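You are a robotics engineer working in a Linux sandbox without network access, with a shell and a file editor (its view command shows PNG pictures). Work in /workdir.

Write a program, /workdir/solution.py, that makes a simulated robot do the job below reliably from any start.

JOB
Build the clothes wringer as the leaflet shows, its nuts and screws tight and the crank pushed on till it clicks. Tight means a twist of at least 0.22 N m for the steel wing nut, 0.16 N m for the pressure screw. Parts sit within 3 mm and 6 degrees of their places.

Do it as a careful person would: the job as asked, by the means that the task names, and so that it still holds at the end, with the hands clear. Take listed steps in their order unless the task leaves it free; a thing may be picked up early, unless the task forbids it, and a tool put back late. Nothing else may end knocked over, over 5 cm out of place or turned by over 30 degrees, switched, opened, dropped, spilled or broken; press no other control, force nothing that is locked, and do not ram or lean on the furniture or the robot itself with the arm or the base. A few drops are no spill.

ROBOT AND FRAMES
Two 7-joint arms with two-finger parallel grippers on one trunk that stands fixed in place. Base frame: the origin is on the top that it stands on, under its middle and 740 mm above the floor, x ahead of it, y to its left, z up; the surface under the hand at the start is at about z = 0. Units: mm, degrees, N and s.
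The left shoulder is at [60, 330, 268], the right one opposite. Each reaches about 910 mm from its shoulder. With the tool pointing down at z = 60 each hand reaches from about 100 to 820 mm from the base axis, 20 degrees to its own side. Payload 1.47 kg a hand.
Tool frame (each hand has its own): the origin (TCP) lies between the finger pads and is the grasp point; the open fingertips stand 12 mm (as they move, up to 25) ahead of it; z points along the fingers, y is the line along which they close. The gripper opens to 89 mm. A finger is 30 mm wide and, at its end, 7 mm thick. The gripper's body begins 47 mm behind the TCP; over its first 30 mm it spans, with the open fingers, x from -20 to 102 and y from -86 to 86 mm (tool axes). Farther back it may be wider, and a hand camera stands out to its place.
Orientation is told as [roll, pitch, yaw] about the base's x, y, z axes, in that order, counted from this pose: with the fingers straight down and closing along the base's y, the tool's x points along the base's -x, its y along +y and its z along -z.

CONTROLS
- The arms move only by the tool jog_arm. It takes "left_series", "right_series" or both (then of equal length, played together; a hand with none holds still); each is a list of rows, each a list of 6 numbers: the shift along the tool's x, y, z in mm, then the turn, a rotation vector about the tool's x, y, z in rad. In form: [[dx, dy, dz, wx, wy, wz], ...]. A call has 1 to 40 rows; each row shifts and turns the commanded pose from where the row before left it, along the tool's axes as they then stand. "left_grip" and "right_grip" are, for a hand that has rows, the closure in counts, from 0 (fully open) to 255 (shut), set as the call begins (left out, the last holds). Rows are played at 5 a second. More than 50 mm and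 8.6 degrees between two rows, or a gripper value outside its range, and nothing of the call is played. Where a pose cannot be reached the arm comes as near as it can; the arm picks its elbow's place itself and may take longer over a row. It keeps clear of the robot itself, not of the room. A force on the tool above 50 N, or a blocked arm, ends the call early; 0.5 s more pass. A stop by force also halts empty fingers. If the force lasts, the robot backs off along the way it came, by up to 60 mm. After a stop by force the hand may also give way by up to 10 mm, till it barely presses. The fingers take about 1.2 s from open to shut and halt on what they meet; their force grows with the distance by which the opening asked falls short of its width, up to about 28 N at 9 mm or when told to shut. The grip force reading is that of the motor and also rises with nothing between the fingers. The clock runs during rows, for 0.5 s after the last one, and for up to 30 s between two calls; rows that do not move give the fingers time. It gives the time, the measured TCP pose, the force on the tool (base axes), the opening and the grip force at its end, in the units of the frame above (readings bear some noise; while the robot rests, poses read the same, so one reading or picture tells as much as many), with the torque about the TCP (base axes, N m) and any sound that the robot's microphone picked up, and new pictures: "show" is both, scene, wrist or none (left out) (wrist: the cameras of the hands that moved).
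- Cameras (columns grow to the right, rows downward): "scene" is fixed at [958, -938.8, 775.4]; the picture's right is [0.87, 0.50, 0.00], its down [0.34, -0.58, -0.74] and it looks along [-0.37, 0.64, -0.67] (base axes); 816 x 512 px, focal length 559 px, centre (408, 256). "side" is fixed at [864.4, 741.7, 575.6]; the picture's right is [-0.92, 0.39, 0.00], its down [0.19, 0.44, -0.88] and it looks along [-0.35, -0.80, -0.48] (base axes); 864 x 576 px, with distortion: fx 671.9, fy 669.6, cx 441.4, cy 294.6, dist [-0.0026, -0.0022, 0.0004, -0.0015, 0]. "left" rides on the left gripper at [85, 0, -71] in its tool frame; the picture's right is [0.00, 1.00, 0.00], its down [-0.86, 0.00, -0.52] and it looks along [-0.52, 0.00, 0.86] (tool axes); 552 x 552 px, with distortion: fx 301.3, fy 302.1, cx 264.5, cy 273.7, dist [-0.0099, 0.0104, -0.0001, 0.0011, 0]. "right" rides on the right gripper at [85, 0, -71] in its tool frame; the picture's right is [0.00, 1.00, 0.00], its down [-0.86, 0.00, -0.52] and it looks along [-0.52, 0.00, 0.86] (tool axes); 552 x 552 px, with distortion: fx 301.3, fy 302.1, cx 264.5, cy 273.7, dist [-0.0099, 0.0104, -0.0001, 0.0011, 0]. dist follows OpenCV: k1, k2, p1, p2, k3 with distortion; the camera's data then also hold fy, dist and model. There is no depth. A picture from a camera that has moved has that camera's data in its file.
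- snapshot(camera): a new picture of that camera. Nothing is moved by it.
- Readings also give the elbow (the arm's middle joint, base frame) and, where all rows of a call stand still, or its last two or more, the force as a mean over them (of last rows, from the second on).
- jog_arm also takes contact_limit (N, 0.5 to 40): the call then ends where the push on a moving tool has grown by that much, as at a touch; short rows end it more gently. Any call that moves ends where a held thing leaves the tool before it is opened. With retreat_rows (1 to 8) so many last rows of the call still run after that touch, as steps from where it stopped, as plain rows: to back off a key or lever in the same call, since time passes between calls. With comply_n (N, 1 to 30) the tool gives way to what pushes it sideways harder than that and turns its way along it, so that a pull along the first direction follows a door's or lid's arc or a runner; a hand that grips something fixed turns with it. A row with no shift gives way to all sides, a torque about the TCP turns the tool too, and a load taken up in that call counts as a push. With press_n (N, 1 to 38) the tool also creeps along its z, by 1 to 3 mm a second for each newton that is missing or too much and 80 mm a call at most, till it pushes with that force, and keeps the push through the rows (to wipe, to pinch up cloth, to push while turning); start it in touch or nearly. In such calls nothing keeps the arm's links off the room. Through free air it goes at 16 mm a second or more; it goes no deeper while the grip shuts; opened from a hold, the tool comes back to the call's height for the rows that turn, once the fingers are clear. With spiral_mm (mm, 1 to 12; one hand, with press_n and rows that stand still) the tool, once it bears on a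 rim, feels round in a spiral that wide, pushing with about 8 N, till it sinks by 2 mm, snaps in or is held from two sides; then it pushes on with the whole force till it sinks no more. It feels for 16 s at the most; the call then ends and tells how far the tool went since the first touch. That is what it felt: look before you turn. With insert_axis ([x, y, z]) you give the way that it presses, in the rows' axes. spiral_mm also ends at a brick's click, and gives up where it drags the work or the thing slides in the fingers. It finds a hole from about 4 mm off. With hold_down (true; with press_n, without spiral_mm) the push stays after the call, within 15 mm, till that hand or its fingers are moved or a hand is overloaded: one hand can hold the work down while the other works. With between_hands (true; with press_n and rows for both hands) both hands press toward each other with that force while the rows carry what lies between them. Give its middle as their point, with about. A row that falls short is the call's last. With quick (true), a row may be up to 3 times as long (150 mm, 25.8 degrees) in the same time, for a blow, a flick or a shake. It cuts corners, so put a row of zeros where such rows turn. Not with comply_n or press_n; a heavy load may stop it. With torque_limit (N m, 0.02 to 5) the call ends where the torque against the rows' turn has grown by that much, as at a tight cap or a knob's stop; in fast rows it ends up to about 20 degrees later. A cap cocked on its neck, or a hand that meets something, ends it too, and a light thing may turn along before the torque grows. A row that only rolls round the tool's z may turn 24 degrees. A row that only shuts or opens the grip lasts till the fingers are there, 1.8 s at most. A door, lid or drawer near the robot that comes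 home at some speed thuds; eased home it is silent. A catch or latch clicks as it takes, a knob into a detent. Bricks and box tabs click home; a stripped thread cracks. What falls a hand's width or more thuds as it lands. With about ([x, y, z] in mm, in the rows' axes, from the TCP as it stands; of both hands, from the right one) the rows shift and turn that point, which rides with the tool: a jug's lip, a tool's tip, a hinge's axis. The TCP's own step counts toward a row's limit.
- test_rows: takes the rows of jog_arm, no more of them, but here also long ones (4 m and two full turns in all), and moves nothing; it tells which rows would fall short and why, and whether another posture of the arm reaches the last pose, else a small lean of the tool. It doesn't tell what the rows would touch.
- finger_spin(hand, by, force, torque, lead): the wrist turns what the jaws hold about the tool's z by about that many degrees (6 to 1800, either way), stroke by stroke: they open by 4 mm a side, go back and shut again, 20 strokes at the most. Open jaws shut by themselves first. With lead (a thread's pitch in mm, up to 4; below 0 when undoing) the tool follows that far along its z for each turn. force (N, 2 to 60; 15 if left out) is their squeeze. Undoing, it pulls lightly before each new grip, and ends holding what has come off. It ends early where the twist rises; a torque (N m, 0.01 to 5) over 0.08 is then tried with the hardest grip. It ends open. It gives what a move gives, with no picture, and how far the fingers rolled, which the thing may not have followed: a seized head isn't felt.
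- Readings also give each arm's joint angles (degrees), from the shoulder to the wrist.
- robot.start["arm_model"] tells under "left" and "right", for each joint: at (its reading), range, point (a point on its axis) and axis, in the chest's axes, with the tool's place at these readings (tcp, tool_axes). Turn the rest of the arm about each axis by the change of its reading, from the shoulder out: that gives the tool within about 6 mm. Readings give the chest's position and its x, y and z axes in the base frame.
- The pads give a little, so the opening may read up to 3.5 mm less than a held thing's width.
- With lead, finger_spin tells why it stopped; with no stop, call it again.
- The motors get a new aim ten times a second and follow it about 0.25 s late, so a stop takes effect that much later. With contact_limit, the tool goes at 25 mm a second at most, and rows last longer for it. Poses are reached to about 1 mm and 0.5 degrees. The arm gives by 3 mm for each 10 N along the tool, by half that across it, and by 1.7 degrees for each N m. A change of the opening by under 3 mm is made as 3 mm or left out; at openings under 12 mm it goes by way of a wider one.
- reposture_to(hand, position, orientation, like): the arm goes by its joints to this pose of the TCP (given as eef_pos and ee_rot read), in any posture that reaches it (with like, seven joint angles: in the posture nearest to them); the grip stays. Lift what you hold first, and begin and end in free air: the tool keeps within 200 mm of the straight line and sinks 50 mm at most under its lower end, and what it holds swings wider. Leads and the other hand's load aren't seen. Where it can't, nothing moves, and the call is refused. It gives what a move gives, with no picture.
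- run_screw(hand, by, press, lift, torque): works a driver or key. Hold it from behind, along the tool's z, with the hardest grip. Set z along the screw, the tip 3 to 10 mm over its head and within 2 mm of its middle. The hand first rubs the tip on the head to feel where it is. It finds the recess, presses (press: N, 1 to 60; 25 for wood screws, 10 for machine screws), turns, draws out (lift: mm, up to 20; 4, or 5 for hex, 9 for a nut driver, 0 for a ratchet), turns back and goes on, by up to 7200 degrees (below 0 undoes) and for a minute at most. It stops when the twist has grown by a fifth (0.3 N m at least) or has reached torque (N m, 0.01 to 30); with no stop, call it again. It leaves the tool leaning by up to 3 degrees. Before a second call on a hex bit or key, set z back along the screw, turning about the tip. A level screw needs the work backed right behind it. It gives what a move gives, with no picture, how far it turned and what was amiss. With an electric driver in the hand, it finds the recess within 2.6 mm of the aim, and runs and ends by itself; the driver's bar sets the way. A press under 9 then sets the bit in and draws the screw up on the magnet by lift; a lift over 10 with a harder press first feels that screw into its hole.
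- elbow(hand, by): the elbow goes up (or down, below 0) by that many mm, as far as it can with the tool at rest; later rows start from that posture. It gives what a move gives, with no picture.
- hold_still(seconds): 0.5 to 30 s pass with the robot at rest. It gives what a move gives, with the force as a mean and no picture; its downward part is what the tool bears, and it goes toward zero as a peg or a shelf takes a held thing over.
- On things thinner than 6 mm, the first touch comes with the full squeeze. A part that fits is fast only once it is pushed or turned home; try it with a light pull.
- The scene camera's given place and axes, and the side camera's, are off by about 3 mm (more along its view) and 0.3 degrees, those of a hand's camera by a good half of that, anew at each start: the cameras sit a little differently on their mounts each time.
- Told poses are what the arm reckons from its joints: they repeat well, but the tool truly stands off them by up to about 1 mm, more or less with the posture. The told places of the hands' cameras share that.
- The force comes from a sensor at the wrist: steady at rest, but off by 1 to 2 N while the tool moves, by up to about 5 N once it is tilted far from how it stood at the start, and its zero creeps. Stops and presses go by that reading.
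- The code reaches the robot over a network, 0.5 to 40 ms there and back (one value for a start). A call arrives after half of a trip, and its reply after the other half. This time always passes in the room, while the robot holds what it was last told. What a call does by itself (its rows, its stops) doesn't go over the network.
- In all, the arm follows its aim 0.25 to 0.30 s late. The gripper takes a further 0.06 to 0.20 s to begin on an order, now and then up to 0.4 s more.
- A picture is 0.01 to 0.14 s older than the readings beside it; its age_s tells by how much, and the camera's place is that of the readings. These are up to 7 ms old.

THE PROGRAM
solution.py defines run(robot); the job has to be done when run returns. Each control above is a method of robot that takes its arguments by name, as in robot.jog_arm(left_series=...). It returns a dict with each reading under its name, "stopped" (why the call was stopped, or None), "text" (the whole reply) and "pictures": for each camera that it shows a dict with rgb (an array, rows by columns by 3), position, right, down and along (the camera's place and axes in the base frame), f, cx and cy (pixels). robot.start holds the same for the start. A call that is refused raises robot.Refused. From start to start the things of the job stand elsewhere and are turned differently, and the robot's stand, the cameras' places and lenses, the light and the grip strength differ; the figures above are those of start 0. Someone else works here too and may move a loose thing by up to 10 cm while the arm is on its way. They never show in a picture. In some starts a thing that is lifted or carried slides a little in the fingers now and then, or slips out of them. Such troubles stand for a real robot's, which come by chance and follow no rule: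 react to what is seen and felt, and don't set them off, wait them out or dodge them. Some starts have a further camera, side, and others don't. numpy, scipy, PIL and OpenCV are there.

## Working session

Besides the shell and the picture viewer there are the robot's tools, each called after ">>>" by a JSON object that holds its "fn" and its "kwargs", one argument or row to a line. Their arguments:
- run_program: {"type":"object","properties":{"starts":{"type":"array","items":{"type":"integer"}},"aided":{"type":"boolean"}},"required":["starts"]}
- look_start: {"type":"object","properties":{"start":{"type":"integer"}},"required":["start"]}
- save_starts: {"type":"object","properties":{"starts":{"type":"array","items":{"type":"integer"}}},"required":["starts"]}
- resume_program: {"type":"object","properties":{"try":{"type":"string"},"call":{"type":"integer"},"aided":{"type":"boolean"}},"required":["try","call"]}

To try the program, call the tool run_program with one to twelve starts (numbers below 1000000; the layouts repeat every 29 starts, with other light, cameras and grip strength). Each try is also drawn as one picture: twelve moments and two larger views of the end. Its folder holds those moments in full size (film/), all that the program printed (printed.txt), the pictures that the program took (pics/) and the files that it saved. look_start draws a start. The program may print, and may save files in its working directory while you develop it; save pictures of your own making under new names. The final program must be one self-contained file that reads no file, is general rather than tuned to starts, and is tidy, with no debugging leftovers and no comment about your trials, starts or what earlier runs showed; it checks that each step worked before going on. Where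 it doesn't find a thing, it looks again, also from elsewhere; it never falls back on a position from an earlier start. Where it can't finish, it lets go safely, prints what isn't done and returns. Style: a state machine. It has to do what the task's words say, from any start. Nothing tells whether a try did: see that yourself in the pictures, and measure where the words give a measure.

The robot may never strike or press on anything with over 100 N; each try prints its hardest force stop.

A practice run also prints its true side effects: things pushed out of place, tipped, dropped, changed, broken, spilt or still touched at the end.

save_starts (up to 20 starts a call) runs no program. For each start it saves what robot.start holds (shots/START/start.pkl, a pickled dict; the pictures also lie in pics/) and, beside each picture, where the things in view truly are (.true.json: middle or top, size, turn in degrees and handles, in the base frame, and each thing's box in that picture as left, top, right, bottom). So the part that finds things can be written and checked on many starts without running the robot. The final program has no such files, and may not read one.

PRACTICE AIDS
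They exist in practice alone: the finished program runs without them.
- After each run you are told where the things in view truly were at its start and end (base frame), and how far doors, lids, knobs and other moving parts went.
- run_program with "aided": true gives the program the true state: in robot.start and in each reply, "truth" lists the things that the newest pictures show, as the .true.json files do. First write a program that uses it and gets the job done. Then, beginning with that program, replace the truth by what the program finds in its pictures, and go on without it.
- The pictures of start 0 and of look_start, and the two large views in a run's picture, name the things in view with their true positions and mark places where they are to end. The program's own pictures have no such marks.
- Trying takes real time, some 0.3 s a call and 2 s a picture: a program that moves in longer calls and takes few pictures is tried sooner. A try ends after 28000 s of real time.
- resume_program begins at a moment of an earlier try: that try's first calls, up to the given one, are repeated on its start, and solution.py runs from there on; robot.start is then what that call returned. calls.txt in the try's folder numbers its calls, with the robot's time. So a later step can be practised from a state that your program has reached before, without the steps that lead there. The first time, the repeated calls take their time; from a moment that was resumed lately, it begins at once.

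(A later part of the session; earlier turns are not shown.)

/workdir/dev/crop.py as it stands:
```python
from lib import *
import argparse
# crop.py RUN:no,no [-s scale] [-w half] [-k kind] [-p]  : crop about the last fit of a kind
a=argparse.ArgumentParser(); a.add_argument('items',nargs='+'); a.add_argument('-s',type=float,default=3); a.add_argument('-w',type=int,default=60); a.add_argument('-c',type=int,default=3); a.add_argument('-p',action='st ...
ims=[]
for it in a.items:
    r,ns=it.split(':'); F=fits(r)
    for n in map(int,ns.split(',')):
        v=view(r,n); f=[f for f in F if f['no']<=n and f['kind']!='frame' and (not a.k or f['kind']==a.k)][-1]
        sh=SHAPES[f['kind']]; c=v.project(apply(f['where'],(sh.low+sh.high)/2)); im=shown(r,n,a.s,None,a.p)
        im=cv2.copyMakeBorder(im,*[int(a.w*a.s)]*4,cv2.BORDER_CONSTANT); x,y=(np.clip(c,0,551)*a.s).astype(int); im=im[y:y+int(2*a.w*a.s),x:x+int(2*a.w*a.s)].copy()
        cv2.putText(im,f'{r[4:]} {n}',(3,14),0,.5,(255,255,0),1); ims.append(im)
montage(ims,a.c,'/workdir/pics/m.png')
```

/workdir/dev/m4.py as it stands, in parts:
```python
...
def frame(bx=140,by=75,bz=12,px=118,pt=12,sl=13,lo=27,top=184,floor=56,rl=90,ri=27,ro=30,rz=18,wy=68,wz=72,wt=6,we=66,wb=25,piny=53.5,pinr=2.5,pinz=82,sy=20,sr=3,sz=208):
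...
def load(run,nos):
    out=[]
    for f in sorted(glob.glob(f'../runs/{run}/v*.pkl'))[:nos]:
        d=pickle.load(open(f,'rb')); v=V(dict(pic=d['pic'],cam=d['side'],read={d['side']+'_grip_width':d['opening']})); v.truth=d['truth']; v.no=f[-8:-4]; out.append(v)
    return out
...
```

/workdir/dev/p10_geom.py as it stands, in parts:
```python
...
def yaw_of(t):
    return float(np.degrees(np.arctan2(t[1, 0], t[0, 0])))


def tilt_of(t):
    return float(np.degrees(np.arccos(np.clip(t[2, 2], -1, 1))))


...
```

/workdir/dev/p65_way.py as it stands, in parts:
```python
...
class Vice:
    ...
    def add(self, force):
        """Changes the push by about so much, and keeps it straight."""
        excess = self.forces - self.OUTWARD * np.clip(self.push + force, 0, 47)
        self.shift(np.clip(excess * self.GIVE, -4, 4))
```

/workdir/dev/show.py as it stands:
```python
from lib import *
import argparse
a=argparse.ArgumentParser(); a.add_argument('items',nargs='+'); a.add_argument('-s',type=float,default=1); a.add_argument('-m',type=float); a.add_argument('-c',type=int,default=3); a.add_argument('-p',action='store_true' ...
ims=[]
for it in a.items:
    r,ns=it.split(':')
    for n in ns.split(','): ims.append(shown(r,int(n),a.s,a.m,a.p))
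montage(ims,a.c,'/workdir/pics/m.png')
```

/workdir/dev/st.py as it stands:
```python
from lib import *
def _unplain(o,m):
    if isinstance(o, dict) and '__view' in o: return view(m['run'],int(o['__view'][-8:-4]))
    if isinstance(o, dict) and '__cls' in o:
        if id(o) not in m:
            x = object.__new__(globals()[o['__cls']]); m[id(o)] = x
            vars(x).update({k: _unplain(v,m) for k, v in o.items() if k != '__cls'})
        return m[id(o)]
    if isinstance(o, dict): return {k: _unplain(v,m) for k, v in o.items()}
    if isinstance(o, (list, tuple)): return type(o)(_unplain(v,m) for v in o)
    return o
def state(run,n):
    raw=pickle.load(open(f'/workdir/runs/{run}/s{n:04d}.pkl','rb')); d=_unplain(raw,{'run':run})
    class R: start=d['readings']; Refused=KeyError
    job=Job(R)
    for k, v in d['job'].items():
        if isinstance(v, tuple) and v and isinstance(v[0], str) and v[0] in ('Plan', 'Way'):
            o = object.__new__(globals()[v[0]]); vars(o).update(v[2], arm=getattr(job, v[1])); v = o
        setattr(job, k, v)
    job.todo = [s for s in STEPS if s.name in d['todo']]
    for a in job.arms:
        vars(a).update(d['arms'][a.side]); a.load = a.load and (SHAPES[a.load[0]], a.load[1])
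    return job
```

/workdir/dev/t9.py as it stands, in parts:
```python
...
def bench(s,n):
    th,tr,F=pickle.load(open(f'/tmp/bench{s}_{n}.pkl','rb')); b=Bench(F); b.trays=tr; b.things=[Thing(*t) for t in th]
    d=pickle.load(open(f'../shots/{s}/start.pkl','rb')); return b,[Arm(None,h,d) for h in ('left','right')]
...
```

```bash
cd /workdir/dev; cat > t22.py <<'E'
from st import *
import json
for s in (0,3,4,5,7,9,14,23,26):
    r=f'016_start{s}'
    f=sorted(glob.glob(f'/workdir/runs/{r}/v*.pkl'))
    zs={}
    for g in f[:12]:
        d=pickle.load(open(g,'rb'))
        for t in d['truth'] or []:
            zs.setdefault(t['name'],set()).add((round(t['centre'][2],1),t.get('tilt')))
    n=sorted(glob.glob(f'/workdir/runs/{r}/s*.pkl'))[5]; j=state(r,int(n[-8:-4]))
    print(s,'frame z %.1f tilt %.2f'%(j.bench.frame[2,3],tilt_of(j.bench.frame)),{k:v for k,v in zs.items() if k in('feed board','wringer frame','top beam','pressure bar')}, {k:(v[:2,3].round(),round(yaw_of(v))) for k,v in j.bench.trays.items()})
E
python t22.py; cd ../runs/016_start5; sed -n '/^\[757 t=1495 r=8082\] approach/,/^\[790/p' log.txt | cut -c1-200 | head -40; sed -n '762p;773p' calls.txt | cut -c1-600
```

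```text
0 frame z 0.4 tilt 0.10 {'wringer frame': {(104.0, 0)}, 'feed board': {(21.0, 2), (22.0, 0)}, 'pressure bar': {(20.0, 0)}, 'top beam': {(22.0, 0)}} {1: (array([531., 147.]), 2), 0: (array([ 635., -169.]), -2), -1: (array([ 526., -474.]), 180)}
3 frame z -0.5 tilt 0.11 {'wringer frame': {(104.0, 0)}, 'feed board': {(20.0, 0)}, 'pressure bar': {(20.0, 0)}, 'top beam': {(22.0, 0)}} {1: (array([530., 118.]), -3), 0: (array([ 634., -195.]), 3), -1: (array([ 533., -527.]), -175)}
4 frame z 1.2 tilt 0.05 {'wringer frame': {(104.0, 0)}, 'feed board': {(20.0, 0)}, 'pressure bar': {(20.0, 0)}, 'top beam': {(22.0, 0)}} {1: (array([527., 108.]), -3), 0: (array([ 629., -210.]), 0), -1: (array([ 524., -534.]), -176)}
5 frame z -1.0 tilt 0.12 {'wringer frame': {(104.0, 0)}, 'feed board': {(21.0, 15), (22.0, 0)}, 'pressure bar': {(20.0, 0)}, 'top beam': {(22.0, 0)}} {1: (array([517., 103.]), 2), 0: (array([ 629., -211.]), 0), -1: (array([ 530., -524.]), 176)}
7 frame z -0.5 tilt 0.09 {'wringer frame': {(104.0, 0)}, 'feed board': {(20.0, 0), (22.0, 0)}, 'pressure bar': {(20.0, 0)}, 'top beam': {(22.0, 0)}} {1: (array([524., 206.]), 0), 0: (array([ 628., -109.]), 3), -1: (array([ 550., -429.]), 179)}
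9 frame z 1.0 tilt 0.06 {'wringer frame': {(104.0, 0)}, 'feed board': {(20.0, 0)}, 'pressure bar': {(20.0, 0)}, 'top beam': {(22.0, 0)}} {1: (array([537.,  98.]), 0), 0: (array([ 631., -210.]), 0), -1: (array([ 538., -515.]), -179)}
14 frame z 0.5 tilt 0.01 {'wringer frame': {(104.0, 0)}, 'feed board': {(22.0, 2), (20.0, 21)}, 'pressure bar': {(20.0, 0)}, 'top beam': {(21.0, 4)}} {1: (array([525., 104.]), 0), 0: (array([ 644., -204.]), 3), -1: (array([ 523., -526.]), 180)}
23 frame z 1.3 tilt 0.32 {'wringer frame': {(104.0, 0)}, 'feed board': {(20.0, 0)}, 'pressure bar': {(20.0, 0)}, 'top beam': {(20.0, 4)}} {1: (array([537., 140.]), 1), 0: (array([ 641., -160.]), -1), -1: (array([ 517., -479.]), 176)}
26 frame z -0.2 tilt 0.19 {'wringer frame': {(104.0, 0)}, 'feed board': {(20.0, 0), (22.0, 0)}, 'pressure bar': {(20.0, 0)}, 'top beam': {(22.0, 0)}} {1: (array([535., 117.]), 4), 0: (array([ 628., -209.]), 0), -1: (array([ 525., -523.]), 175)}
[757 t=1495 r=8082] approach: far feed board ('left', array([ 0. ,  0. , 20.4]), 1.0, 50.0, 0.0, False, 0)
    fit v759 board d [-1.07  0.83 -1.76 -4.52 -2.34 -0.16] like 0.98
    fit v759 board d [-0.94  0.62 -2.42 -5.15 -1.99 -0.15] like 0.99
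    fit v761 board d [ 1.53  0.78  0.46 -0.02  0.11  0.04] like 1.00
    fit v761 board d [ 0.18  0.44 -1.01  1.1   0.42 -0.05] like 0.95
    TRUTH board in frame [ 496.7 -135.5    6.2] yaw 6.0 tilt 0 minus mine [-0.7  0.6 -0.2] frame err [0.6 0.1] 87.4
[761 t=1503 r=8101] take: far feed board 
   #762 jog_arm stopped in row 7 (left hand): CONTACT []
Setback: the fingers met something beside the board
[762 t=1505 r=8106] recover: far feed board 
[766 t=1510 r=8118] search: far feed board 
    took in [('board', 1.16, [607.0, 289.0, 8.0])] missing []
[768 t=1512 r=8125] choose: far feed board 
[768 t=1512 r=8125] approach: far feed board ('left', array([-25. ,   0. ,  20.4]), np.float64(1.5), 58.0, 0.0, False, 0)
    fit v770 board d [ 3.07  0.39  0.54 -1.41  1.08  0.09] like 1.01
    fit v770 board d [ 0.    0.32  0.04 -0.75 -0.09 -0.  ] like 1.00
    fit v772 board d [ 2.22  0.46 -1.09 -0.31  1.13  0.11] like 1.00
    fit v772 board d [ 0.35  0.33 -0.89  0.5   0.52  0.02] like 0.98
    TRUTH board in frame [ 496.7 -135.5    6.2] yaw 6.0 tilt 0 minus mine [-0.2  0.6 -1.6] frame err [0.6 0.1] 87.4
[772 t=1518 r=8139] take: far feed board 
   #773 jog_arm stopped in row 8 (left hand): CONTACT []
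Setback: the fingers met something beside the board
[773 t=1520 r=8145] recover: far feed board 
[777 t=1525 r=8158] search: far feed board 
    took in [('board', 1.16, [607.0, 289.0, 8.0])] missing []
[779 t=1527 r=8164] choose: far feed board 
[779 t=1527 r=8165] approach: far feed board ('left', array([25. ,  0. , 20.4]), np.float64(2.1), 58.0, 0.0, False, 0)
    fit v781 board d [ 0.11  0.45 -0.46 -0.3   0.28  0.12] like 0.99
    fit v781 board d [ 0.06  0.33 -0.23  0.13  0.13  0.1 ] like 0.99
    fit v783 board d [-0.27  0.49 -1.01 -0.71  0.45  0.01] like 0.95
    fit v783 board d [-0.05  0.31 -0.25  0.4   0.06 -0.04] like 0.88
    TRUTH board in frame [ 496.7 -135.5    6.2] yaw 6.0 tilt 0 minus mine [-0.1  0.3 -1.9] frame err [0.6 0.1] 87.4
[783 t=1533 r=8179] take: far feed board 
   #784 jog_arm stopped in row 8 (left hand): CONTACT []
Setback: the fingers met something beside the board
[784 t=1535 r=8185] recover: far feed board 
[788 t=1540 r=8199] search: far feed board 
    took in [('board', 1.16, [607.0, 289.0, 9.0])] missing []
[790 t=1542 r=8206] choose: far feed board 
762 1504.8 s jog_arm
773 1520.0 s jog_arm
```

```bash
cd /workdir/dev; ls ../runs/016_start5/v07[5-9]*.pkl ../runs/016_start0/v10[0-4]*.pkl ../runs/016_start7/v06[3-9]*.pkl ../runs/016_start4/v06[2-9]*.pkl | xargs -n1 basename | tr '\n' ' '
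```

```text
v1002.pkl v1004.pkl v1018.pkl v1020.pkl v1022.pkl v1027.pkl v1029.pkl v1040.pkl v1042.pkl v1044.pkl v1049.pkl v0627.pkl v0629.pkl v0631.pkl v0633.pkl v0635.pkl v0637.pkl v0645.pkl v0647.pkl v0649.pkl v0754.pkl v0757.pkl v0759.pkl v0761.pkl v0768.pkl v0770.pkl v0772.pkl v0779.pkl v0781.pkl v0783.pkl v0790.pkl v0792.pkl v0794.pkl v0633.pkl v0638.pkl v0640.pkl v0643.pkl v0645.pkl v0648.pkl v0651.pkl v0654.pkl v0657.pkl v0659.pkl v0662.pkl v0665.pkl 
```

```bash
cd /workdir/dev; python show.py 016_start5:757,772 016_start0:1002,1018 016_start7:638,640 016_start4:627,629 -s 0.7 -c 4
```

```text
(no output)
```

View /workdir/pics/m.png

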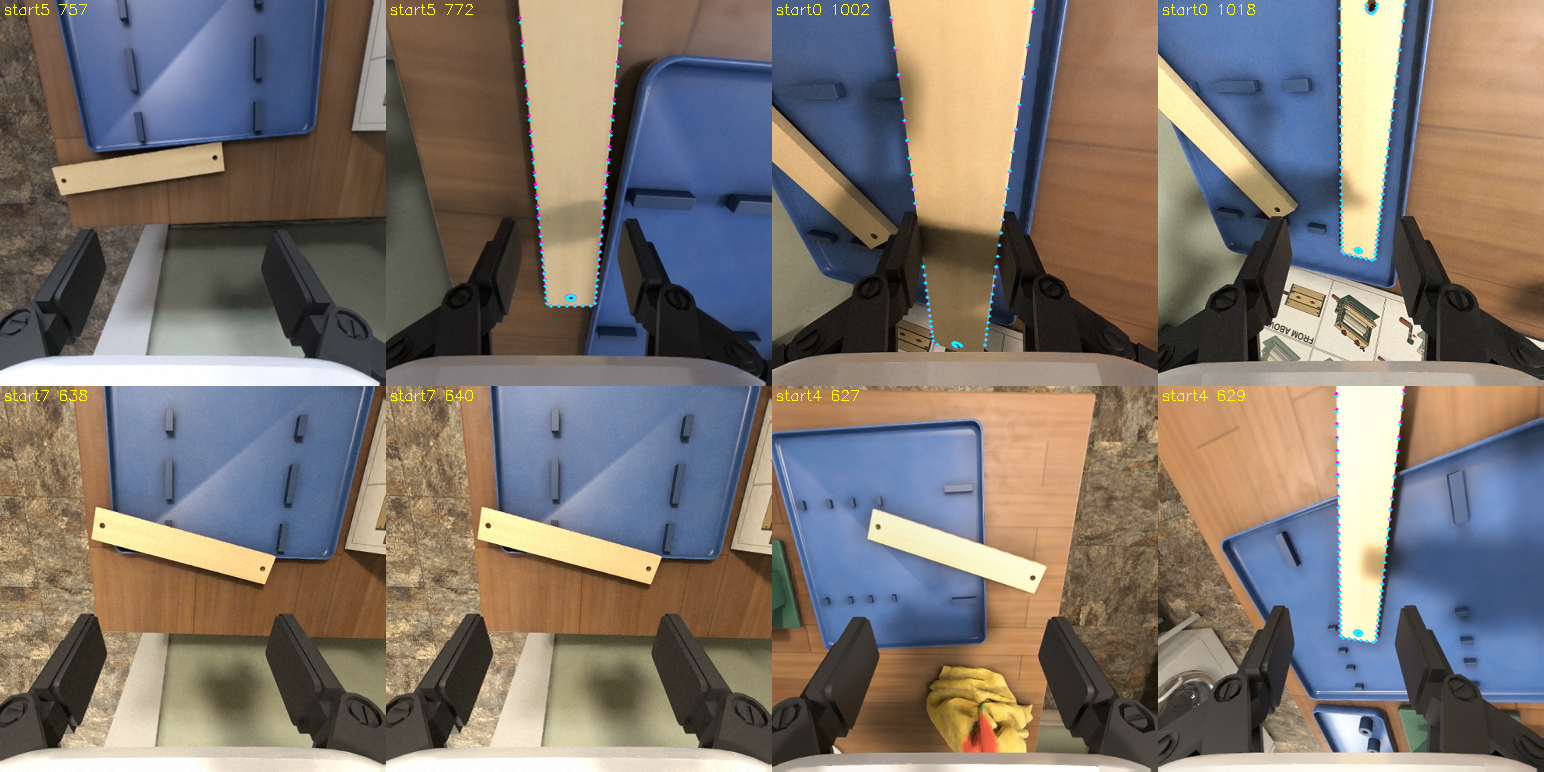

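```bash
cd /workdir/runs/016_start0; ls; grep -vE 'CONTACT|^    fit' log.txt | sed -n '/^\[975/,/^\[1013/p' | cut -c1-200 | head -50; cd /workdir/dev; ls ../runs/016_start0/v09[7-9]*.pkl | xargs -n1 basename | tr '\n' ' '; python show.py 016_start0:14,975,980,982,990 -s 0.7 -c 5 || true
```

```text
calls.txt
elbow.pkl
film
film.png
fits.pkl
lag.pkl
log.txt
pics
printed.txt
s0000.pkl
s0004.pkl
s0006.pkl
s0026.pkl
s0030.pkl
s0033.pkl
s0041.pkl
s0067.pkl
s0072.pkl
s0080.pkl
s0084.pkl
s0099.pkl
s0103.pkl
s0110.pkl
s0115.pkl
s0130.pkl
s0134.pkl
s0150.pkl
s0154.pkl
s0170.pkl
s0175.pkl
s0191.pkl
s0192.pkl
s0196.pkl
s0200.pkl
s0201.pkl
s0208.pkl
s0211.pkl
s0213.pkl
s0217.pkl
s0232.pkl
s0234.pkl
s0236.pkl
s0238.pkl
s0242.pkl
s0247.pkl
s0250.pkl
s0258.pkl
s0262.pkl
s0264.pkl
s0266.pkl
s0270.pkl
s0273.pkl
s0280.pkl
s0282.pkl
s0284.pkl
s0286.pkl
s0290.pkl
s0293.pkl
s0300.pkl
s0306.pkl
s0308.pkl
s0310.pkl
s0314.pkl
s0317.pkl
s0325.pkl
s0333.pkl
s0335.pkl
s0339.pkl
s0343.pkl
s0346.pkl
s0354.pkl
s0361.pkl
s0366.pkl
s0372.pkl
s0376.pkl
s0382.pkl
s0386.pkl
s0396.pkl
s0401.pkl
s0406.pkl
s0410.pkl
s0415.pkl
s0419.pkl
s0426.pkl
s0431.pkl
s0436.pkl
s0437.pkl
s0440.pkl
s0448.pkl
s0453.pkl
s0455.pkl
s0459.pkl
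s0463.pkl
s0466.pkl
s0473.pkl
s0475.pkl
s0477.pkl
s0479.pkl
s0483.pkl
s0486.pkl
s0493.pkl
s0499.pkl
s0501.pkl
s0503.pkl
s0507.pkl
s0510.pkl
s0517.pkl
s0519.pkl
s0521.pkl
s0523.pkl
s0527.pkl
s0530.pkl
s0537.pkl
s0539.pkl
s0541.pkl
s0543.pkl
s0547.pkl
s0550.pkl
s0558.pkl
s0562.pkl
s0564.pkl
s0570.pkl
s0575.pkl
s0578.pkl
s0590.pkl
s0595.pkl
s0597.pkl
s0600.pkl
s0604.pkl
s0607.pkl
s0614.pkl
s0616.pkl
s0623.pkl
s0628.pkl
s0630.pkl
s0635.pkl
s0673.pkl
s0675.pkl
s0677.pkl
s0683.pkl
s0686.pkl
s0693.pkl
s0695.pkl
s0700.pkl
s0744.pkl
s0746.pkl
s0748.pkl
s0754.pkl
s0757.pkl
s0764.pkl
s0767.pkl
s0772.pkl
s0774.pkl
s0778.pkl
s0780.pkl
s0784.pkl
s0786.pkl
s0791.pkl
s0793.pkl
s0797.pkl
s0800.pkl
s0804.pkl
s0807.pkl
s0809.pkl
s0811.pkl
s0818.pkl
s0821.pkl
s0826.pkl
s0828.pkl
s0832.pkl
s0834.pkl
s0838.pkl
s0840.pkl
s0842.pkl
s0844.pkl
s0851.pkl
s0856.pkl
s0861.pkl
s0900.pkl
s0902.pkl
s0904.pkl
s0908.pkl
s0911.pkl
s0918.pkl
s0929.pkl
s0934.pkl
s0971.pkl
s0973.pkl
s0975.pkl
s0982.pkl
s0984.pkl
s0988.pkl
s0990.pkl
s0995.pkl
s0998.pkl
s1007.pkl
s1011.pkl
s1013.pkl
s1018.pkl
s1022.pkl
s1025.pkl
s1032.pkl
s1036.pkl
s1038.pkl
s1040.pkl
s1044.pkl
s1047.pkl
s1054.pkl
s1058.pkl
s1060.pkl
s1062.pkl
s1066.pkl
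s1069.pkl
s1076.pkl
s1080.pkl
s1082.pkl
s1084.pkl
s1088.pkl
s1091.pkl
s1098.pkl
s1102.pkl
s1104.pkl
solution.py
v0006.pkl
v0009.pkl
v0011.pkl
v0013.pkl
v0015.pkl
v0018.pkl
v0020.pkl
v0022.pkl
v0024.pkl
v0026.pkl
v0028.pkl
v0030.pkl
v0035.pkl
v0038.pkl
v0069.pkl
v0112.pkl
v0172.pkl
v0200.pkl
v0203.pkl
v0205.pkl
v0217.pkl
v0220.pkl
v0222.pkl
v0225.pkl
v0228.pkl
v0230.pkl
v0232.pkl
v0234.pkl
v0238.pkl
v0242.pkl
v0245.pkl
v0247.pkl
v0252.pkl
v0255.pkl
v0266.pkl
v0268.pkl
v0270.pkl
v0275.pkl
v0277.pkl
v0286.pkl
v0288.pkl
v0290.pkl
v0295.pkl
v0297.pkl
v0310.pkl
v0312.pkl
v0314.pkl
v0319.pkl
v0322.pkl
v0337.pkl
v0339.pkl
v0341.pkl
v0343.pkl
v0348.pkl
v0351.pkl
v0363.pkl
v0398.pkl
v0428.pkl
v0442.pkl
v0445.pkl
v0459.pkl
v0461.pkl
v0463.pkl
v0468.pkl
v0470.pkl
v0479.pkl
v0481.pkl
v0483.pkl
v0488.pkl
v0490.pkl
v0503.pkl
v0505.pkl
v0507.pkl
v0512.pkl
v0514.pkl
v0523.pkl
v0525.pkl
v0527.pkl
v0532.pkl
v0534.pkl
v0543.pkl
v0545.pkl
v0547.pkl
v0552.pkl
v0555.pkl
v0566.pkl
v0570.pkl
v0573.pkl
v0575.pkl
v0582.pkl
v0587.pkl
v0600.pkl
v0602.pkl
v0604.pkl
v0609.pkl
v0611.pkl
v0625.pkl
v0677.pkl
v0681.pkl
v0683.pkl
v0688.pkl
v0690.pkl
v0748.pkl
v0752.pkl
v0754.pkl
v0759.pkl
v0761.pkl
v0769.pkl
v0788.pkl
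v0809.pkl
v0813.pkl
v0815.pkl
v0823.pkl
v0842.pkl
v0846.pkl
v0848.pkl
v0904.pkl
v0906.pkl
v0908.pkl
v0913.pkl
v0915.pkl
v0975.pkl
v0980.pkl
v0982.pkl
v0990.pkl
v0993.pkl
v0995.pkl
v1002.pkl
v1004.pkl
v1018.pkl
v1020.pkl
v1022.pkl
v1027.pkl
v1029.pkl
v1040.pkl
v1042.pkl
v1044.pkl
v1049.pkl
v1051.pkl
v1062.pkl
v1064.pkl
v1066.pkl
v1071.pkl
v1073.pkl
v1084.pkl
v1086.pkl
v1088.pkl
v1093.pkl
v1095.pkl
[975 t=1798 r=9398] choose: near feed board 
[975 t=1798 r=9399] approach: near feed board ('left', array([-20.  ,  -5.47,  17.88]), np.float64(0.0), 59.6, 0.0, True, 18)
    TRUTH board in frame [ 433.7 -135.5   21.3] yaw 178.0 tilt 0 minus mine [ 1.  -0.1 -0.7] frame err [-0.5 -0.3] 93.8
[982 t=1810 r=9435] take: near feed board 
   #984 jog_arm stopped in row 1 (left hand): the held thing left the tool; the commanded pose is now the measured one []
Setback: the fingers shut to 4.8 mm on the board
[984 t=1813 r=9451] recover: near feed board 
[988 t=1820 r=9474] search: near feed board 
    took in [('board', 1.03, [536.0, 431.0, 19.0])] missing []
[990 t=1824 r=9489] choose: near feed board 
[990 t=1824 r=9491] approach: near feed board ('right', array([ 0.  , -5.47, 17.88]), 0.3, 59.6, 0.0, False, 0)
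    TRUTH board in frame [-430.3  -62.    21.1] yaw 12.0 tilt 2 minus mine [-1.9 -0.2 -0.8] frame err [-0.5 -0.3] 93.8
[995 t=1835 r=9529] take: near feed board 
[998 t=1841 r=9551] carry: near feed board (45.6, array([ 0.  , -0.6 , -2.4 ,  0.14,  0.  , -0.03]))
          t1854 h 26.3/26.4 off [ 0.5 -0.1 -0.9] want [0. 0. 0.] F [-0.1  0.2 -0.2] T [-0.02 -0.05 -0.02] 
          t1855 h 24.6/25.2 off [-0.4 -0.4  0.1] want [0. 0. 0.] F [-0.1 -0.1 -0.1] T [ 0.04 -0.02 -0.01] 
          t1856 h 23.3/24.0 off [ 0.4 -0.2  0.1] want [0. 0. 0.] F [ 0.1 -0.1 -0. ] T [ 0.02 -0.01  0.  ] 
[1007 t=1856 r=9612] insert: near feed board 
          t1858 h 17.3/18.0 off [-0.3  0.7  0.1] want [0. 0. 0.] F [ 0.1 -0.5 -0.4] T [0.09 0.01 0.  ] 
          t1860 h 3.7/4.5 off [ 0.1 -0.4  0.1] want [0. 0. 0.] F [ 0.  -0.  -0.5] T [0.04 0.02 0.01] 
     STOP t1862 h -1.7/-1.6 off [-0.1 -0.4  0.1] want [0. 0. 0.] F [-0.2 -0.3  1. ] T [ 0.05 -0.05  0.  ] 
          t1863 h -1.7/-2.8 off [-0.1 -0.3  0.1] want [0. 0. 0.] F [-0.7 -0.7  2.6] T [ 0.01 -0.07 -0.02] 
[1011 t=1863 r=9642] let_go: near feed board 
[1013 t=1866 r=9655] choose: near feed board 
v0975.pkl v0980.pkl v0982.pkl v0990.pkl v0993.pkl v0995.pkl Traceback (most recent call last):
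  File "/workdir/dev/show.py", line 7, in <module>
    for n in ns.split(','): ims.append(shown(r,int(n),a.s,a.m,a.p))
                                       ~~~~~^^^^^^^^^^^^^^^^^^^^^^
  File "/workdir/dev/lib.py", line 19, in shown
    v=view(run,no); im=cv2.resize(v.rgb.clip(0,255).astype(np.uint8),None,fx=scale,fy=scale,interpolation=cv2.INTER_CUBIC); al=[]
  File "/workdir/dev/lib.py", line 16, in view
    d=pickle.load(open(f'/workdir/runs/{run}/v{no:04d}.pkl','rb')); return View(d['pic'],d['opening'],d['mount'],d.get('shift',np.eye(4)))
                  ~~~~^^^^^^^^^^^^^^^^^^^^^^^^^^^^^^^^^^^^^^^^^^^
FileNotFoundError: [Errno 2] No such file or directory: '/workdir/runs/016_start0/v0014.pkl'
```

```bash
cd /workdir/dev; python show.py 016_start0:15,980,982,990 -s 0.7 -c 4; sed -n '/^\[975/,/^\[990/p' ../runs/016_start0/log.txt | cut -c1-200 | grep -v '    fit' | head; cat ../runs/016_start0/printed.txt | tail -5 | cut -c1-600
```

```text
[975 t=1798 r=9398] choose: near feed board 
[975 t=1798 r=9399] approach: near feed board ('left', array([-20.  ,  -5.47,  17.88]), np.float64(0.0), 59.6, 0.0, True, 18)
    TRUTH board in frame [ 433.7 -135.5   21.3] yaw 178.0 tilt 0 minus mine [ 1.  -0.1 -0.7] frame err [-0.5 -0.3] 93.8
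[982 t=1810 r=9435] take: near feed board 
   #984 jog_arm stopped in row 1 (left hand): the held thing left the tool; the commanded pose is now the measured one []
Setback: the fingers shut to 4.8 mm on the board
[984 t=1813 r=9451] recover: near feed board 
[988 t=1820 r=9474] search: near feed board 
    took in [('board', 1.03, [536.0, 431.0, 19.0])] missing []
[990 t=1824 r=9489] choose: near feed board 
END ('approach', 'near feed board') calls 1105 t 2000.2 real 10123
```

View /workdir/pics/m.png

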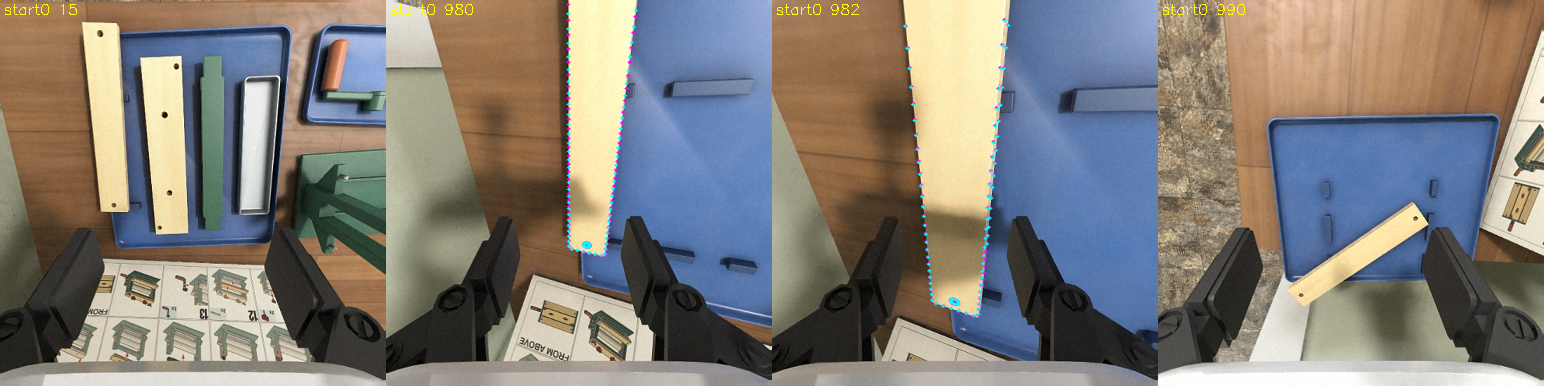

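```bash
cd /workdir/runs; f() { grep -vE 'CONTACT' $1/log.txt | sed -n "/^\[$2 /,/^\[$3 /p" | sed -E 's/ r=[0-9]+//; s/  +/ /g; s/want \[[^]]*\]//' | cut -c1-150; }; f 016_start1 450 485 | head -70; grep -n "pressure screw" 016_start1/log.txt | head -20 | cut -c1-120
```

```text
525:[455 t=916 r=4971] choose: right pressure screw 
526:[455 t=916 r=4971] approach: right pressure screw ('right', array([ 0. ,  0. , 60.7]), 0.0, 21.4, 0.0, True, 0)
532:[459 t=922 r=4994] take: right pressure screw 
533:[462 t=928 r=5019] carry: right pressure screw (8.1, array([ 0.9 ,  0.3 , -1.  , -0.04,  0.13, -0.03]))
543:[469 t=936 r=5061] insert: right pressure screw 
555:[478 t=949 r=5160] thread: right pressure screw 
558:[479 t=951 r=5182] recover: right pressure screw 
561:[481 t=952 r=5197] recover: right pressure screw 
564:[483 t=953 r=5214] recover: right pressure screw 
567:[485 t=954 r=5230] recover: right pressure screw 
570:[487 t=955 r=5247] recover: right pressure screw 
573:[489 t=957 r=5261] recover: right pressure screw 
576:[491 t=958 r=5272] recover: right pressure screw 
579:[493 t=959 r=5283] recover: right pressure screw 
582:[495 t=960 r=5291] recover: right pressure screw 
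585:Not done: right pressure screw, left pressure screw, near feed board, far feed board, crank
586:END ('recover', 'right pressure screw') calls 497 t 961.3 real 5299
```

```bash
cd /workdir/runs; cat > /workdir/dev/lg.sh <<'E'
#!/bin/bash
# lg.sh RUN FROM TO [all]
awk -v a=$2 -v b=$3 '/^\[[0-9]+ t=/{n=substr($1,2)+0} n>=a && n<=b' /workdir/runs/$1/log.txt | grep -vE "CONTACT${4:+|^    fit}" | sed -E 's/ r=[0-9]+//; s/  +/ /g; s/want \[[^]]*\]//; s/np.float64//; s/array//g; s/\[ /[/g; s/ \]/]/g' | cut -c1-170
E
chmod +x /workdir/dev/lg.sh; /workdir/dev/lg.sh 016_start1 455 481; echo; /workdir/dev/lg.sh 016_start4 490 545
```

```text
[455 t=916] choose: right pressure screw 
[455 t=916] approach: right pressure screw ('right', ([0. , 0. , 60.7]), 0.0, 21.4, 0.0, True, 0)
 fit v457 screw d [-0.59 -1.22 -0.39 -0.91 -0.48 2.69] like 0.57
 fit v457 screw d [-0.46 -0.18 0.8 0.19 0.63 1.78] like 0.51
 fit v459 screw d [-1.35 -0.56 -0.42 -0.23 0.33 1.05] like 0.53
 fit v459 screw d [0.12 -0.62 0.89 -0.57 -0.13 0.53] like 0.51
 TRUTH screw in frame [-93.1 -168.8 28.6] yaw 93.0 tilt 0 minus mine [2.5 -59.6 23.4] frame err [-0.1 -0.4] 87.1
[459 t=922] take: right pressure screw 
[462 t=928] carry: right pressure screw (8.1, ([0.9 , 0.3 , -1. , -0.04, 0.13, -0.03]))
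 fit v464 screw d [-0.33 -0.11 -0.31 -0. -1.19 -0.] like 0.45
 fit v464 screw d [-0.78 -0.1 -1.85 0.1 -3.99 0.] like 0.54
 fit v464 frame d [0.04 0.32 0.09 0.04 -0.01 0.03] like 0.37
 fit v466 screw d [0.15 -0.05 -0.34 0. -0.98 0.] like 0.31
 fit v466 screw d [1.44 -0.25 -6.25 -0.56 -8.45 0.01] like 0.48
 fit v466 frame d [-0.09 0.08 0.2 0.07 -0. -0.02] like 0.39
 t934 h 28.9/29.4 off [-0.6 -0. 0.]  F [0.3 0. 0.2] T [-0.02 0.02 -0.01] 
 t935 h 27.9/28.2 off [-0.4 -0.1 0.]  F [0. 0.2 -0.] T [-0.03 0.01 -0.01] 
 t936 h 26.6/27.0 off [0.7 -0. 0.]  F [0.1 0.1 -0.] T [-0.02 0.03 -0.01] 
[469 t=936] insert: right pressure screw 
 t939 h 20.7/21.0 off [-0. 0.6 0.]  F [0.2 0.2 0.2] T [-0.03 0.03 -0.01] 
 t940 h 11.8/12.0 off [-0.6 -0.6 0.]  F [-0.6 -0.4 0.6] T [-0.06 0.08 0.] 
 STOP t942 h 10.3/10.2 off [-0.7 -0.8 -0.]  F [-2.9 -1.1 -0.7] T [-0.07 0.2 -0.01] 
 t943 h 10.3/9.2 off [-0.6 -0.8 -0.]  F [-2.6 -1.6 1.3] T [-0.09 0.2 -0.] 
 t944 h 9.6/8.1 off [-0.7 -0.8 -0.]  F [-2.5 -1.5 2.1] T [-0.11 0.22 -0.] 
 t945 h 8.4/7.0 off [-1.2 -0.4 0.]  F [-1.7 -1.5 1.4] T [-0.13 0.14 0.01] 
 STOP t946 h 4.9/4.9 off [-1.1 -0.7 0.]  F [-0.8 -0.6 0.7] T [-0.04 0.09 -0.01] 
 t948 h 4.9/3.8 off [-1.1 -0.7 0.]  F [-3.1 -2.2 1.4] T [-0.02 0.11 -0.01] 
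 t949 h 4.6/2.7 off [-1.1 -0.7 0.]  F [0.1 0.4 3.6] T [0.05 0.02 -0.02] 
[478 t=949] thread: right pressure screw 
 #479 jog_arm stopped in row 8 (right hand): the force on the tool passed its limit at 50 N (the readings are from after the stop); the commanded pose is now the measured
Setback: stopped in row 8 (right hand): the force on the tool passed its limit at 50 N (the readings are from after the stop); the commanded pose is now the measured one
[479 t=951] recover: right pressure screw 
 #480 jog_arm ['stops so far: 1, the hardest at 50 N']
Setback: row 1 steps farther than a row can; nothing moved
[481 t=952] recover: right pressure screw 
 #482 jog_arm ['stops so far: 1, the hardest at 50 N']
Setback: row 1 steps farther than a row can; nothing moved

[499 t=1033] let_go: right pressure screw 
[501 t=1036] check: right pressure screw 
 fit v503 screw d [-0.34 0.18 -1.09 -0.02 0.27 0.18] like 0.38
 fit v503 screw d [-2.59 -0.22 -3.5 -0.3 0.88 0.78] like 0.39
 INSPECT right pressure screw like 0.90 [-0.34 0.18 -1.09 -0.02 0.27 0.18]
 TRUTH screw in frame [-94.5 -135.5 27.8] yaw 90.0 tilt 0 minus mine [135.9 -34.8 -147.2] frame err [0.8 0.3] 90.8
[503 t=1038] choose: left pressure screw 
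[503 t=1038] approach: left pressure screw ('right', ([0. , 0. , 60.7]), 0.0, 21.4, 0.0, True, 0)
 fit v505 screw d [0.57 -0.66 -0.12 -0.23 0.45 2.83] like 0.50
 fit v505 screw d [0.99 -0.62 0.68 -0.47 -0.45 1.46] like 0.49
 fit v507 screw d [0.05 0.66 -0.52 0.73 -0.08 1.04] like 0.51
 fit v507 screw d [0.14 0.36 -0.42 0.33 -0.14 0.68] like 0.51
 TRUTH screw in frame [-94.5 -135.5 27.8] yaw 90.0 tilt 0 minus mine [0.5 -0.2 25.1] frame err [0.8 0.3] 90.8
[507 t=1046] take: left pressure screw 
[510 t=1051] carry: left pressure screw (8.0, ([0.1 , -0.8 , -1.4 , 0.14, 0.01, 0.01]))
 fit v512 screw d [-1.14 0.38 -0.3 -0.01 0.37 -0.] like 0.39
 fit v512 screw d [-1.79 0.41 -1.03 -0.19 0.49 -0.] like 0.40
 fit v512 frame d [0.4 0.14 -0.05 0.07 -0.02 0.11] like 0.39
 fit v514 screw d [-0.14 -0.04 -0.25 -0. -0.09 -0.] like 0.23
 fit v514 screw d [-0.61 -0.05 -7.04 0.94 6.93 -0.01] like 0.15
 fit v514 frame d [0.03 0.3 -0.01 0.07 -0.03 0.02] like 0.42
 t1058 h 30.2/29.4 off [0.5 -0.2 0.]  F [-0. 0.1 0.1] T [-0. -0.04 -0.01] 
 t1060 h 29.0/28.2 off [0.3 -0.1 0.]  F [0.1 0.1 -0.] T [0. -0.04 0.] 
 t1061 h 27.6/27.0 off [-0.6 -0.1 0.]  F [0.1 0.1 -0.1] T [0. 0. 0.] 
[517 t=1061] insert: left pressure screw 
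 STOP t1062 h 23.6/23.6 off [0.3 -0.1 0.]  F [-0.1 0.2 0.5] T [-0.03 -0.04 0.] 
 t1064 h 23.6/22.5 off [0.3 -0.1 0.]  F [0.3 0.5 2.5] T [0.02 -0.07 0.] 
[519 t=1064] try_beside: left pressure screw 
 t1065 h 28.1/28.1 off [0.4 0.1 0.]  F [0. 0.2 -0.2] T [-0.03 -0.02 -0.01] 
 fit v521 screw d [1.76 -0.43 -0.96 0.12 0.19 -0.01] like 0.23
 fit v521 screw d [3.12 -0.46 0.94 0.5 -3.31 0.01] like 0.39
Setback: the left pressure screw has slid in the fingers
[521 t=1065] recover: left pressure screw 
 t1068 h 31.0/31.1 off [-0.7 1. 0.]  F [0.1 0.1 -0.2] T [0.01 -0.04 -0.01] 
[524 t=1069] carry: left pressure screw (8.0, ([0.1 , -0.6 , -1.8 , 0.12, 0. , 0.]))
 fit v526 screw d [-0.51 0.04 -0.49 0. 0.36 0.] like 0.39
 fit v526 screw d [-0.82 0.01 -0.8 -0.01 0.49 0.] like 0.38
 fit v526 frame d [0.35 0.47 0.01 0.05 -0.02 0.13] like 0.40
 fit v528 screw d [0.25 -0.3 0.14 0. -0.31 -0.] like 0.23
 fit v528 screw d [1.75 -0.27 -2.73 1.04 -5.04 0.01] like 0.40
 fit v528 frame d [0.22 -0.02 0.12 0.06 -0.03 0.] like 0.42
 t1073 h 28.7/29.4 off [0.7 0.2 0.]  F [-0. -0. -0.2] T [0.03 0.04 0.01] 
 t1074 h 27.6/28.2 off [-0.6 -0.6 0.]  F [0. -0.1 -0.] T [0.01 0.03 -0.] 
 t1076 h 26.4/27.0 off [0.7 0.3 0.]  F [0. -0.1 0.1] T [0. 0. 0.01] 
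[531 t=1076] insert: left pressure screw 
 t1078 h 20.9/21.0 off [-0.7 -0.6 0.]  F [0.2 -0.1 0.] T [-0.01 0.05 0.01] 
 t1080 h 12.7/12.5 off [-0.5 -0.6 0.]  F [-2. -1.6 1.5] T [-0.11 0.16 0.] 
 STOP t1081 h 10.2/10.2 off [-0.6 -0.5 0.]  F [-2.2 -1.8 -0.8] T [-0.09 0.17 0.01] 
 t1082 h 10.3/9.1 off [-0.6 -0.2 0.]  F [-3.6 -2.8 0.5] T [-0.13 0.21 0.01] 
 t1083 h 9.0/8.0 off [-1. -0.2 0.]  F [-2. -1.3 0.8] T [-0.03 0.13 0.01] 
 STOP t1085 h 4.6/4.5 off [-4.6 -0.2 -0.]  F [-4.4 -0.8 -0.1] T [0.01 0.23 0.01] 
 t1086 h 4.9/3.5 off [-4.6 -0.3 0.]  F [-6. -1. -0.4] T [-0.01 0.31 -0.] 
 t1088 h 4.6/2.4 off [-4.7 -0.5 0.]  F [-2.7 1.7 3.1] T [0.08 0.23 -0.] 
[539 t=1088] thread: left pressure screw 
 t1091 h 4.7/2.0 off [-0.6 4.3 -0.]  F [3.6 10. 7.9] T [0.51 -0.09 -0.] spin 89 w 8.0
 t1095 h 3.6/1.6 off [3.8 0.3 -0.]  F [8.1 2.8 6.1] T [0.08 -0.46 0.02] spin 178 w 8.0
 t1098 h 3.4/1.1 off [0.7 -3.8 0.]  F [-0.4 -7.8 0.3] T [-0.24 0.05 0.02] spin 267 w 8.0
 t1100 h 3.4/5.6 off [0.6 -3.8 0.]  F [-7.6 -9.8 -8.4] T [-0.29 0.19 0.] spin 267 w 8.0
 t1101 h 3.4/3.4 off [0.6 -3.8 0.]  F [-6.1 -8.2 -4.4] T [-0.25 0.17 0.] spin 267 w 8.0
[544 t=1101] tighten: left pressure screw 
 t1104 h 4.2/3.4 off [1.8 -0.9 -0.]  F [0.1 -0.1 0.3] T [0.01 0. -0.01] spin 87 w 46.0
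 t1112 h 3.9/2.8 off [-0.2 0.2 0.]  F [-2.1 2. 1.3] T [-0.01 0.06 0.03] spin 269 w 8.0
 t1115 h 3.9/2.8 off [0.5 -0.7 -0.]  F [0.3 -0.2 0.3] T [0.02 0.03 -0.01] spin 89 w 46.0
 t1121 h 3.6/2.2 off [-0.2 -0.1 0.]  F [-3.3 0.1 2.5] T [0.03 0.05 0.03] spin 269 w 8.0
 t1124 h 3.0/2.2 off [-0.3 0.2 -0.]  F [0.3 -0.1 0.2] T [0.01 0.05 -0.] spin 89 w 46.0
 t1129 h 2.4/1.6 off [-0.1 -0.8 0.]  F [-0.1 -0.3 0.5] T [0.01 0.05 -0.03] spin 269 w 8.0
 t1132 h 2.1/1.6 off [-0.7 -0. -0.]  F [0.3 -0. 0.2] T [0.01 0.05 -0.] spin 89 w 46.0
 t1139 h 1.9/0.9 off [-0.3 -0.5 0.]  F [0.3 -0. 0.6] T [-0.01 0.03 -0.02] spin 269 w 8.0
 t1142 h 1.9/0.9 off [-0.5 -0.3 -0.]  F [0.2 0. 0.3] T [0. 0.04 -0.] spin 89 w 46.0
 t1148 h 1.5/0.3 off [-0.1 -0.2 0.]  F [0.3 -0.3 0.7] T [0.02 0.01 -0.03] spin 269 w 8.0
 t1151 h 1.6/0.3 off [-0.8 -0.9 -0.]  F [-0.1 0.1 0.8] T [-0.01 -0.02 0.] spin 89 w 46.0
 t1156 h 0.7/-0.3 off [-0.1 -0. 0.]  F [0.3 -0.2 0.7] T [-0. 0.02 -0.] spin 269 w 8.0
 t1160 h 0.4/-0.3 off [0.1 -1.1 -0.]  F [0. -0.2 0.4] T [0.01 -0. -0.02] spin 89 w 46.0
 t1166 h 0.1/-0.9 off [0.1 0.2 0.]  F [0.5 0. 0.6] T [0.02 0.01 -0.03] spin 269 w 8.0
 t1169 h -0.5/-0.9 off [-0.1 -0.3 -0.]  F [0.2 -0.2 0.6] T [0.03 0.01 -0.] spin 89 w 46.0
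 t1176 h -0.8/-1.0 off [-0.1 -0.1 0.]  F [0.1 -0. 0.5] T [0. 0.06 -0.03] spin 269 w 8.0
 t1180 h -0.7/-1.0 off [-0.1 -1.2 -0.]  F [0.3 -0.2 0.4] T [0.03 0.04 -0.] spin 89 w 46.0
 t1188 h -0.7/-1.0 off [0.1 0.4 0.]  F [-0.5 -0.3 0.7] T [0. 0.06 -0.01] spin 269 w 8.0
 t1192 h -0.6/-1.0 off [0.7 -1.2 -0.]  F [0.2 -0.1 0.5] T [0. 0.04 -0.] spin 89 w 46.0
 t1198 h -0.4/-1.0 off [0.1 0.6 0.]  F [-0.8 -0.3 0.8] T [0.02 0.07 -0.04] spin 269 w 8.0
 t1202 h -0.4/-1.0 off [-0.2 -0.9 -0.]  F [0.2 -0.1 0.5] T [-0. 0.04 -0.01] spin 89 w 46.0
 t1207 h -0.6/-1.0 off [-0. 0.3 0.]  F [-2.2 1.6 0.8] T [0. 0.12 0.03] spin 269 w 8.0
 t1210 h 0.2/-1.0 off [0.3 0.1 -0.]  F [0.7 -0.4 1.1] T [0.06 0.09 -0.] spin 89 w 46.0
 #580 jog_arm stopped in row 4 (right hand): the torque grew by the amount asked; the commanded pose is now the measured one []
 STOP t1213 h -0.4/-0.4 off [0.1 -0.1 -0.]  F [1.1 -0.3 0.5] T [0.02 0.07 -0.17] spin 269 w 8.0
 t1214 h -0.4/-1.0 off [0.1 0. -0.]  F [2.8 -1.7 2.2] T [0.05 0.05 0.17] spin 102 w 8.0
 t1216 h -0.4/-1.0 off [0.1 0. -0.]  F [2.7 -1.6 2.4] T [0.08 0.03 0.18] spin 104 w 8.0
 t1217 h -0.4/-1.0 off [0.1 0. -0.]  F [1.4 0.4 3.3] T [0.05 0.06 0.22] spin 106 w 8.0
 t1218 h -0.4/-1.0 off [0.1 0. -0.]  F [1.2 0.4 3.3] T [0.05 0.05 0.25] spin 108 w 8.0
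```

```bash
cd /workdir/dev; python crop.py 016_start1:464,466 016_start4:512,514,528 016_start0:761 -s 3 -w 75 -c 3 -k screw
```

```text
(no output)
```

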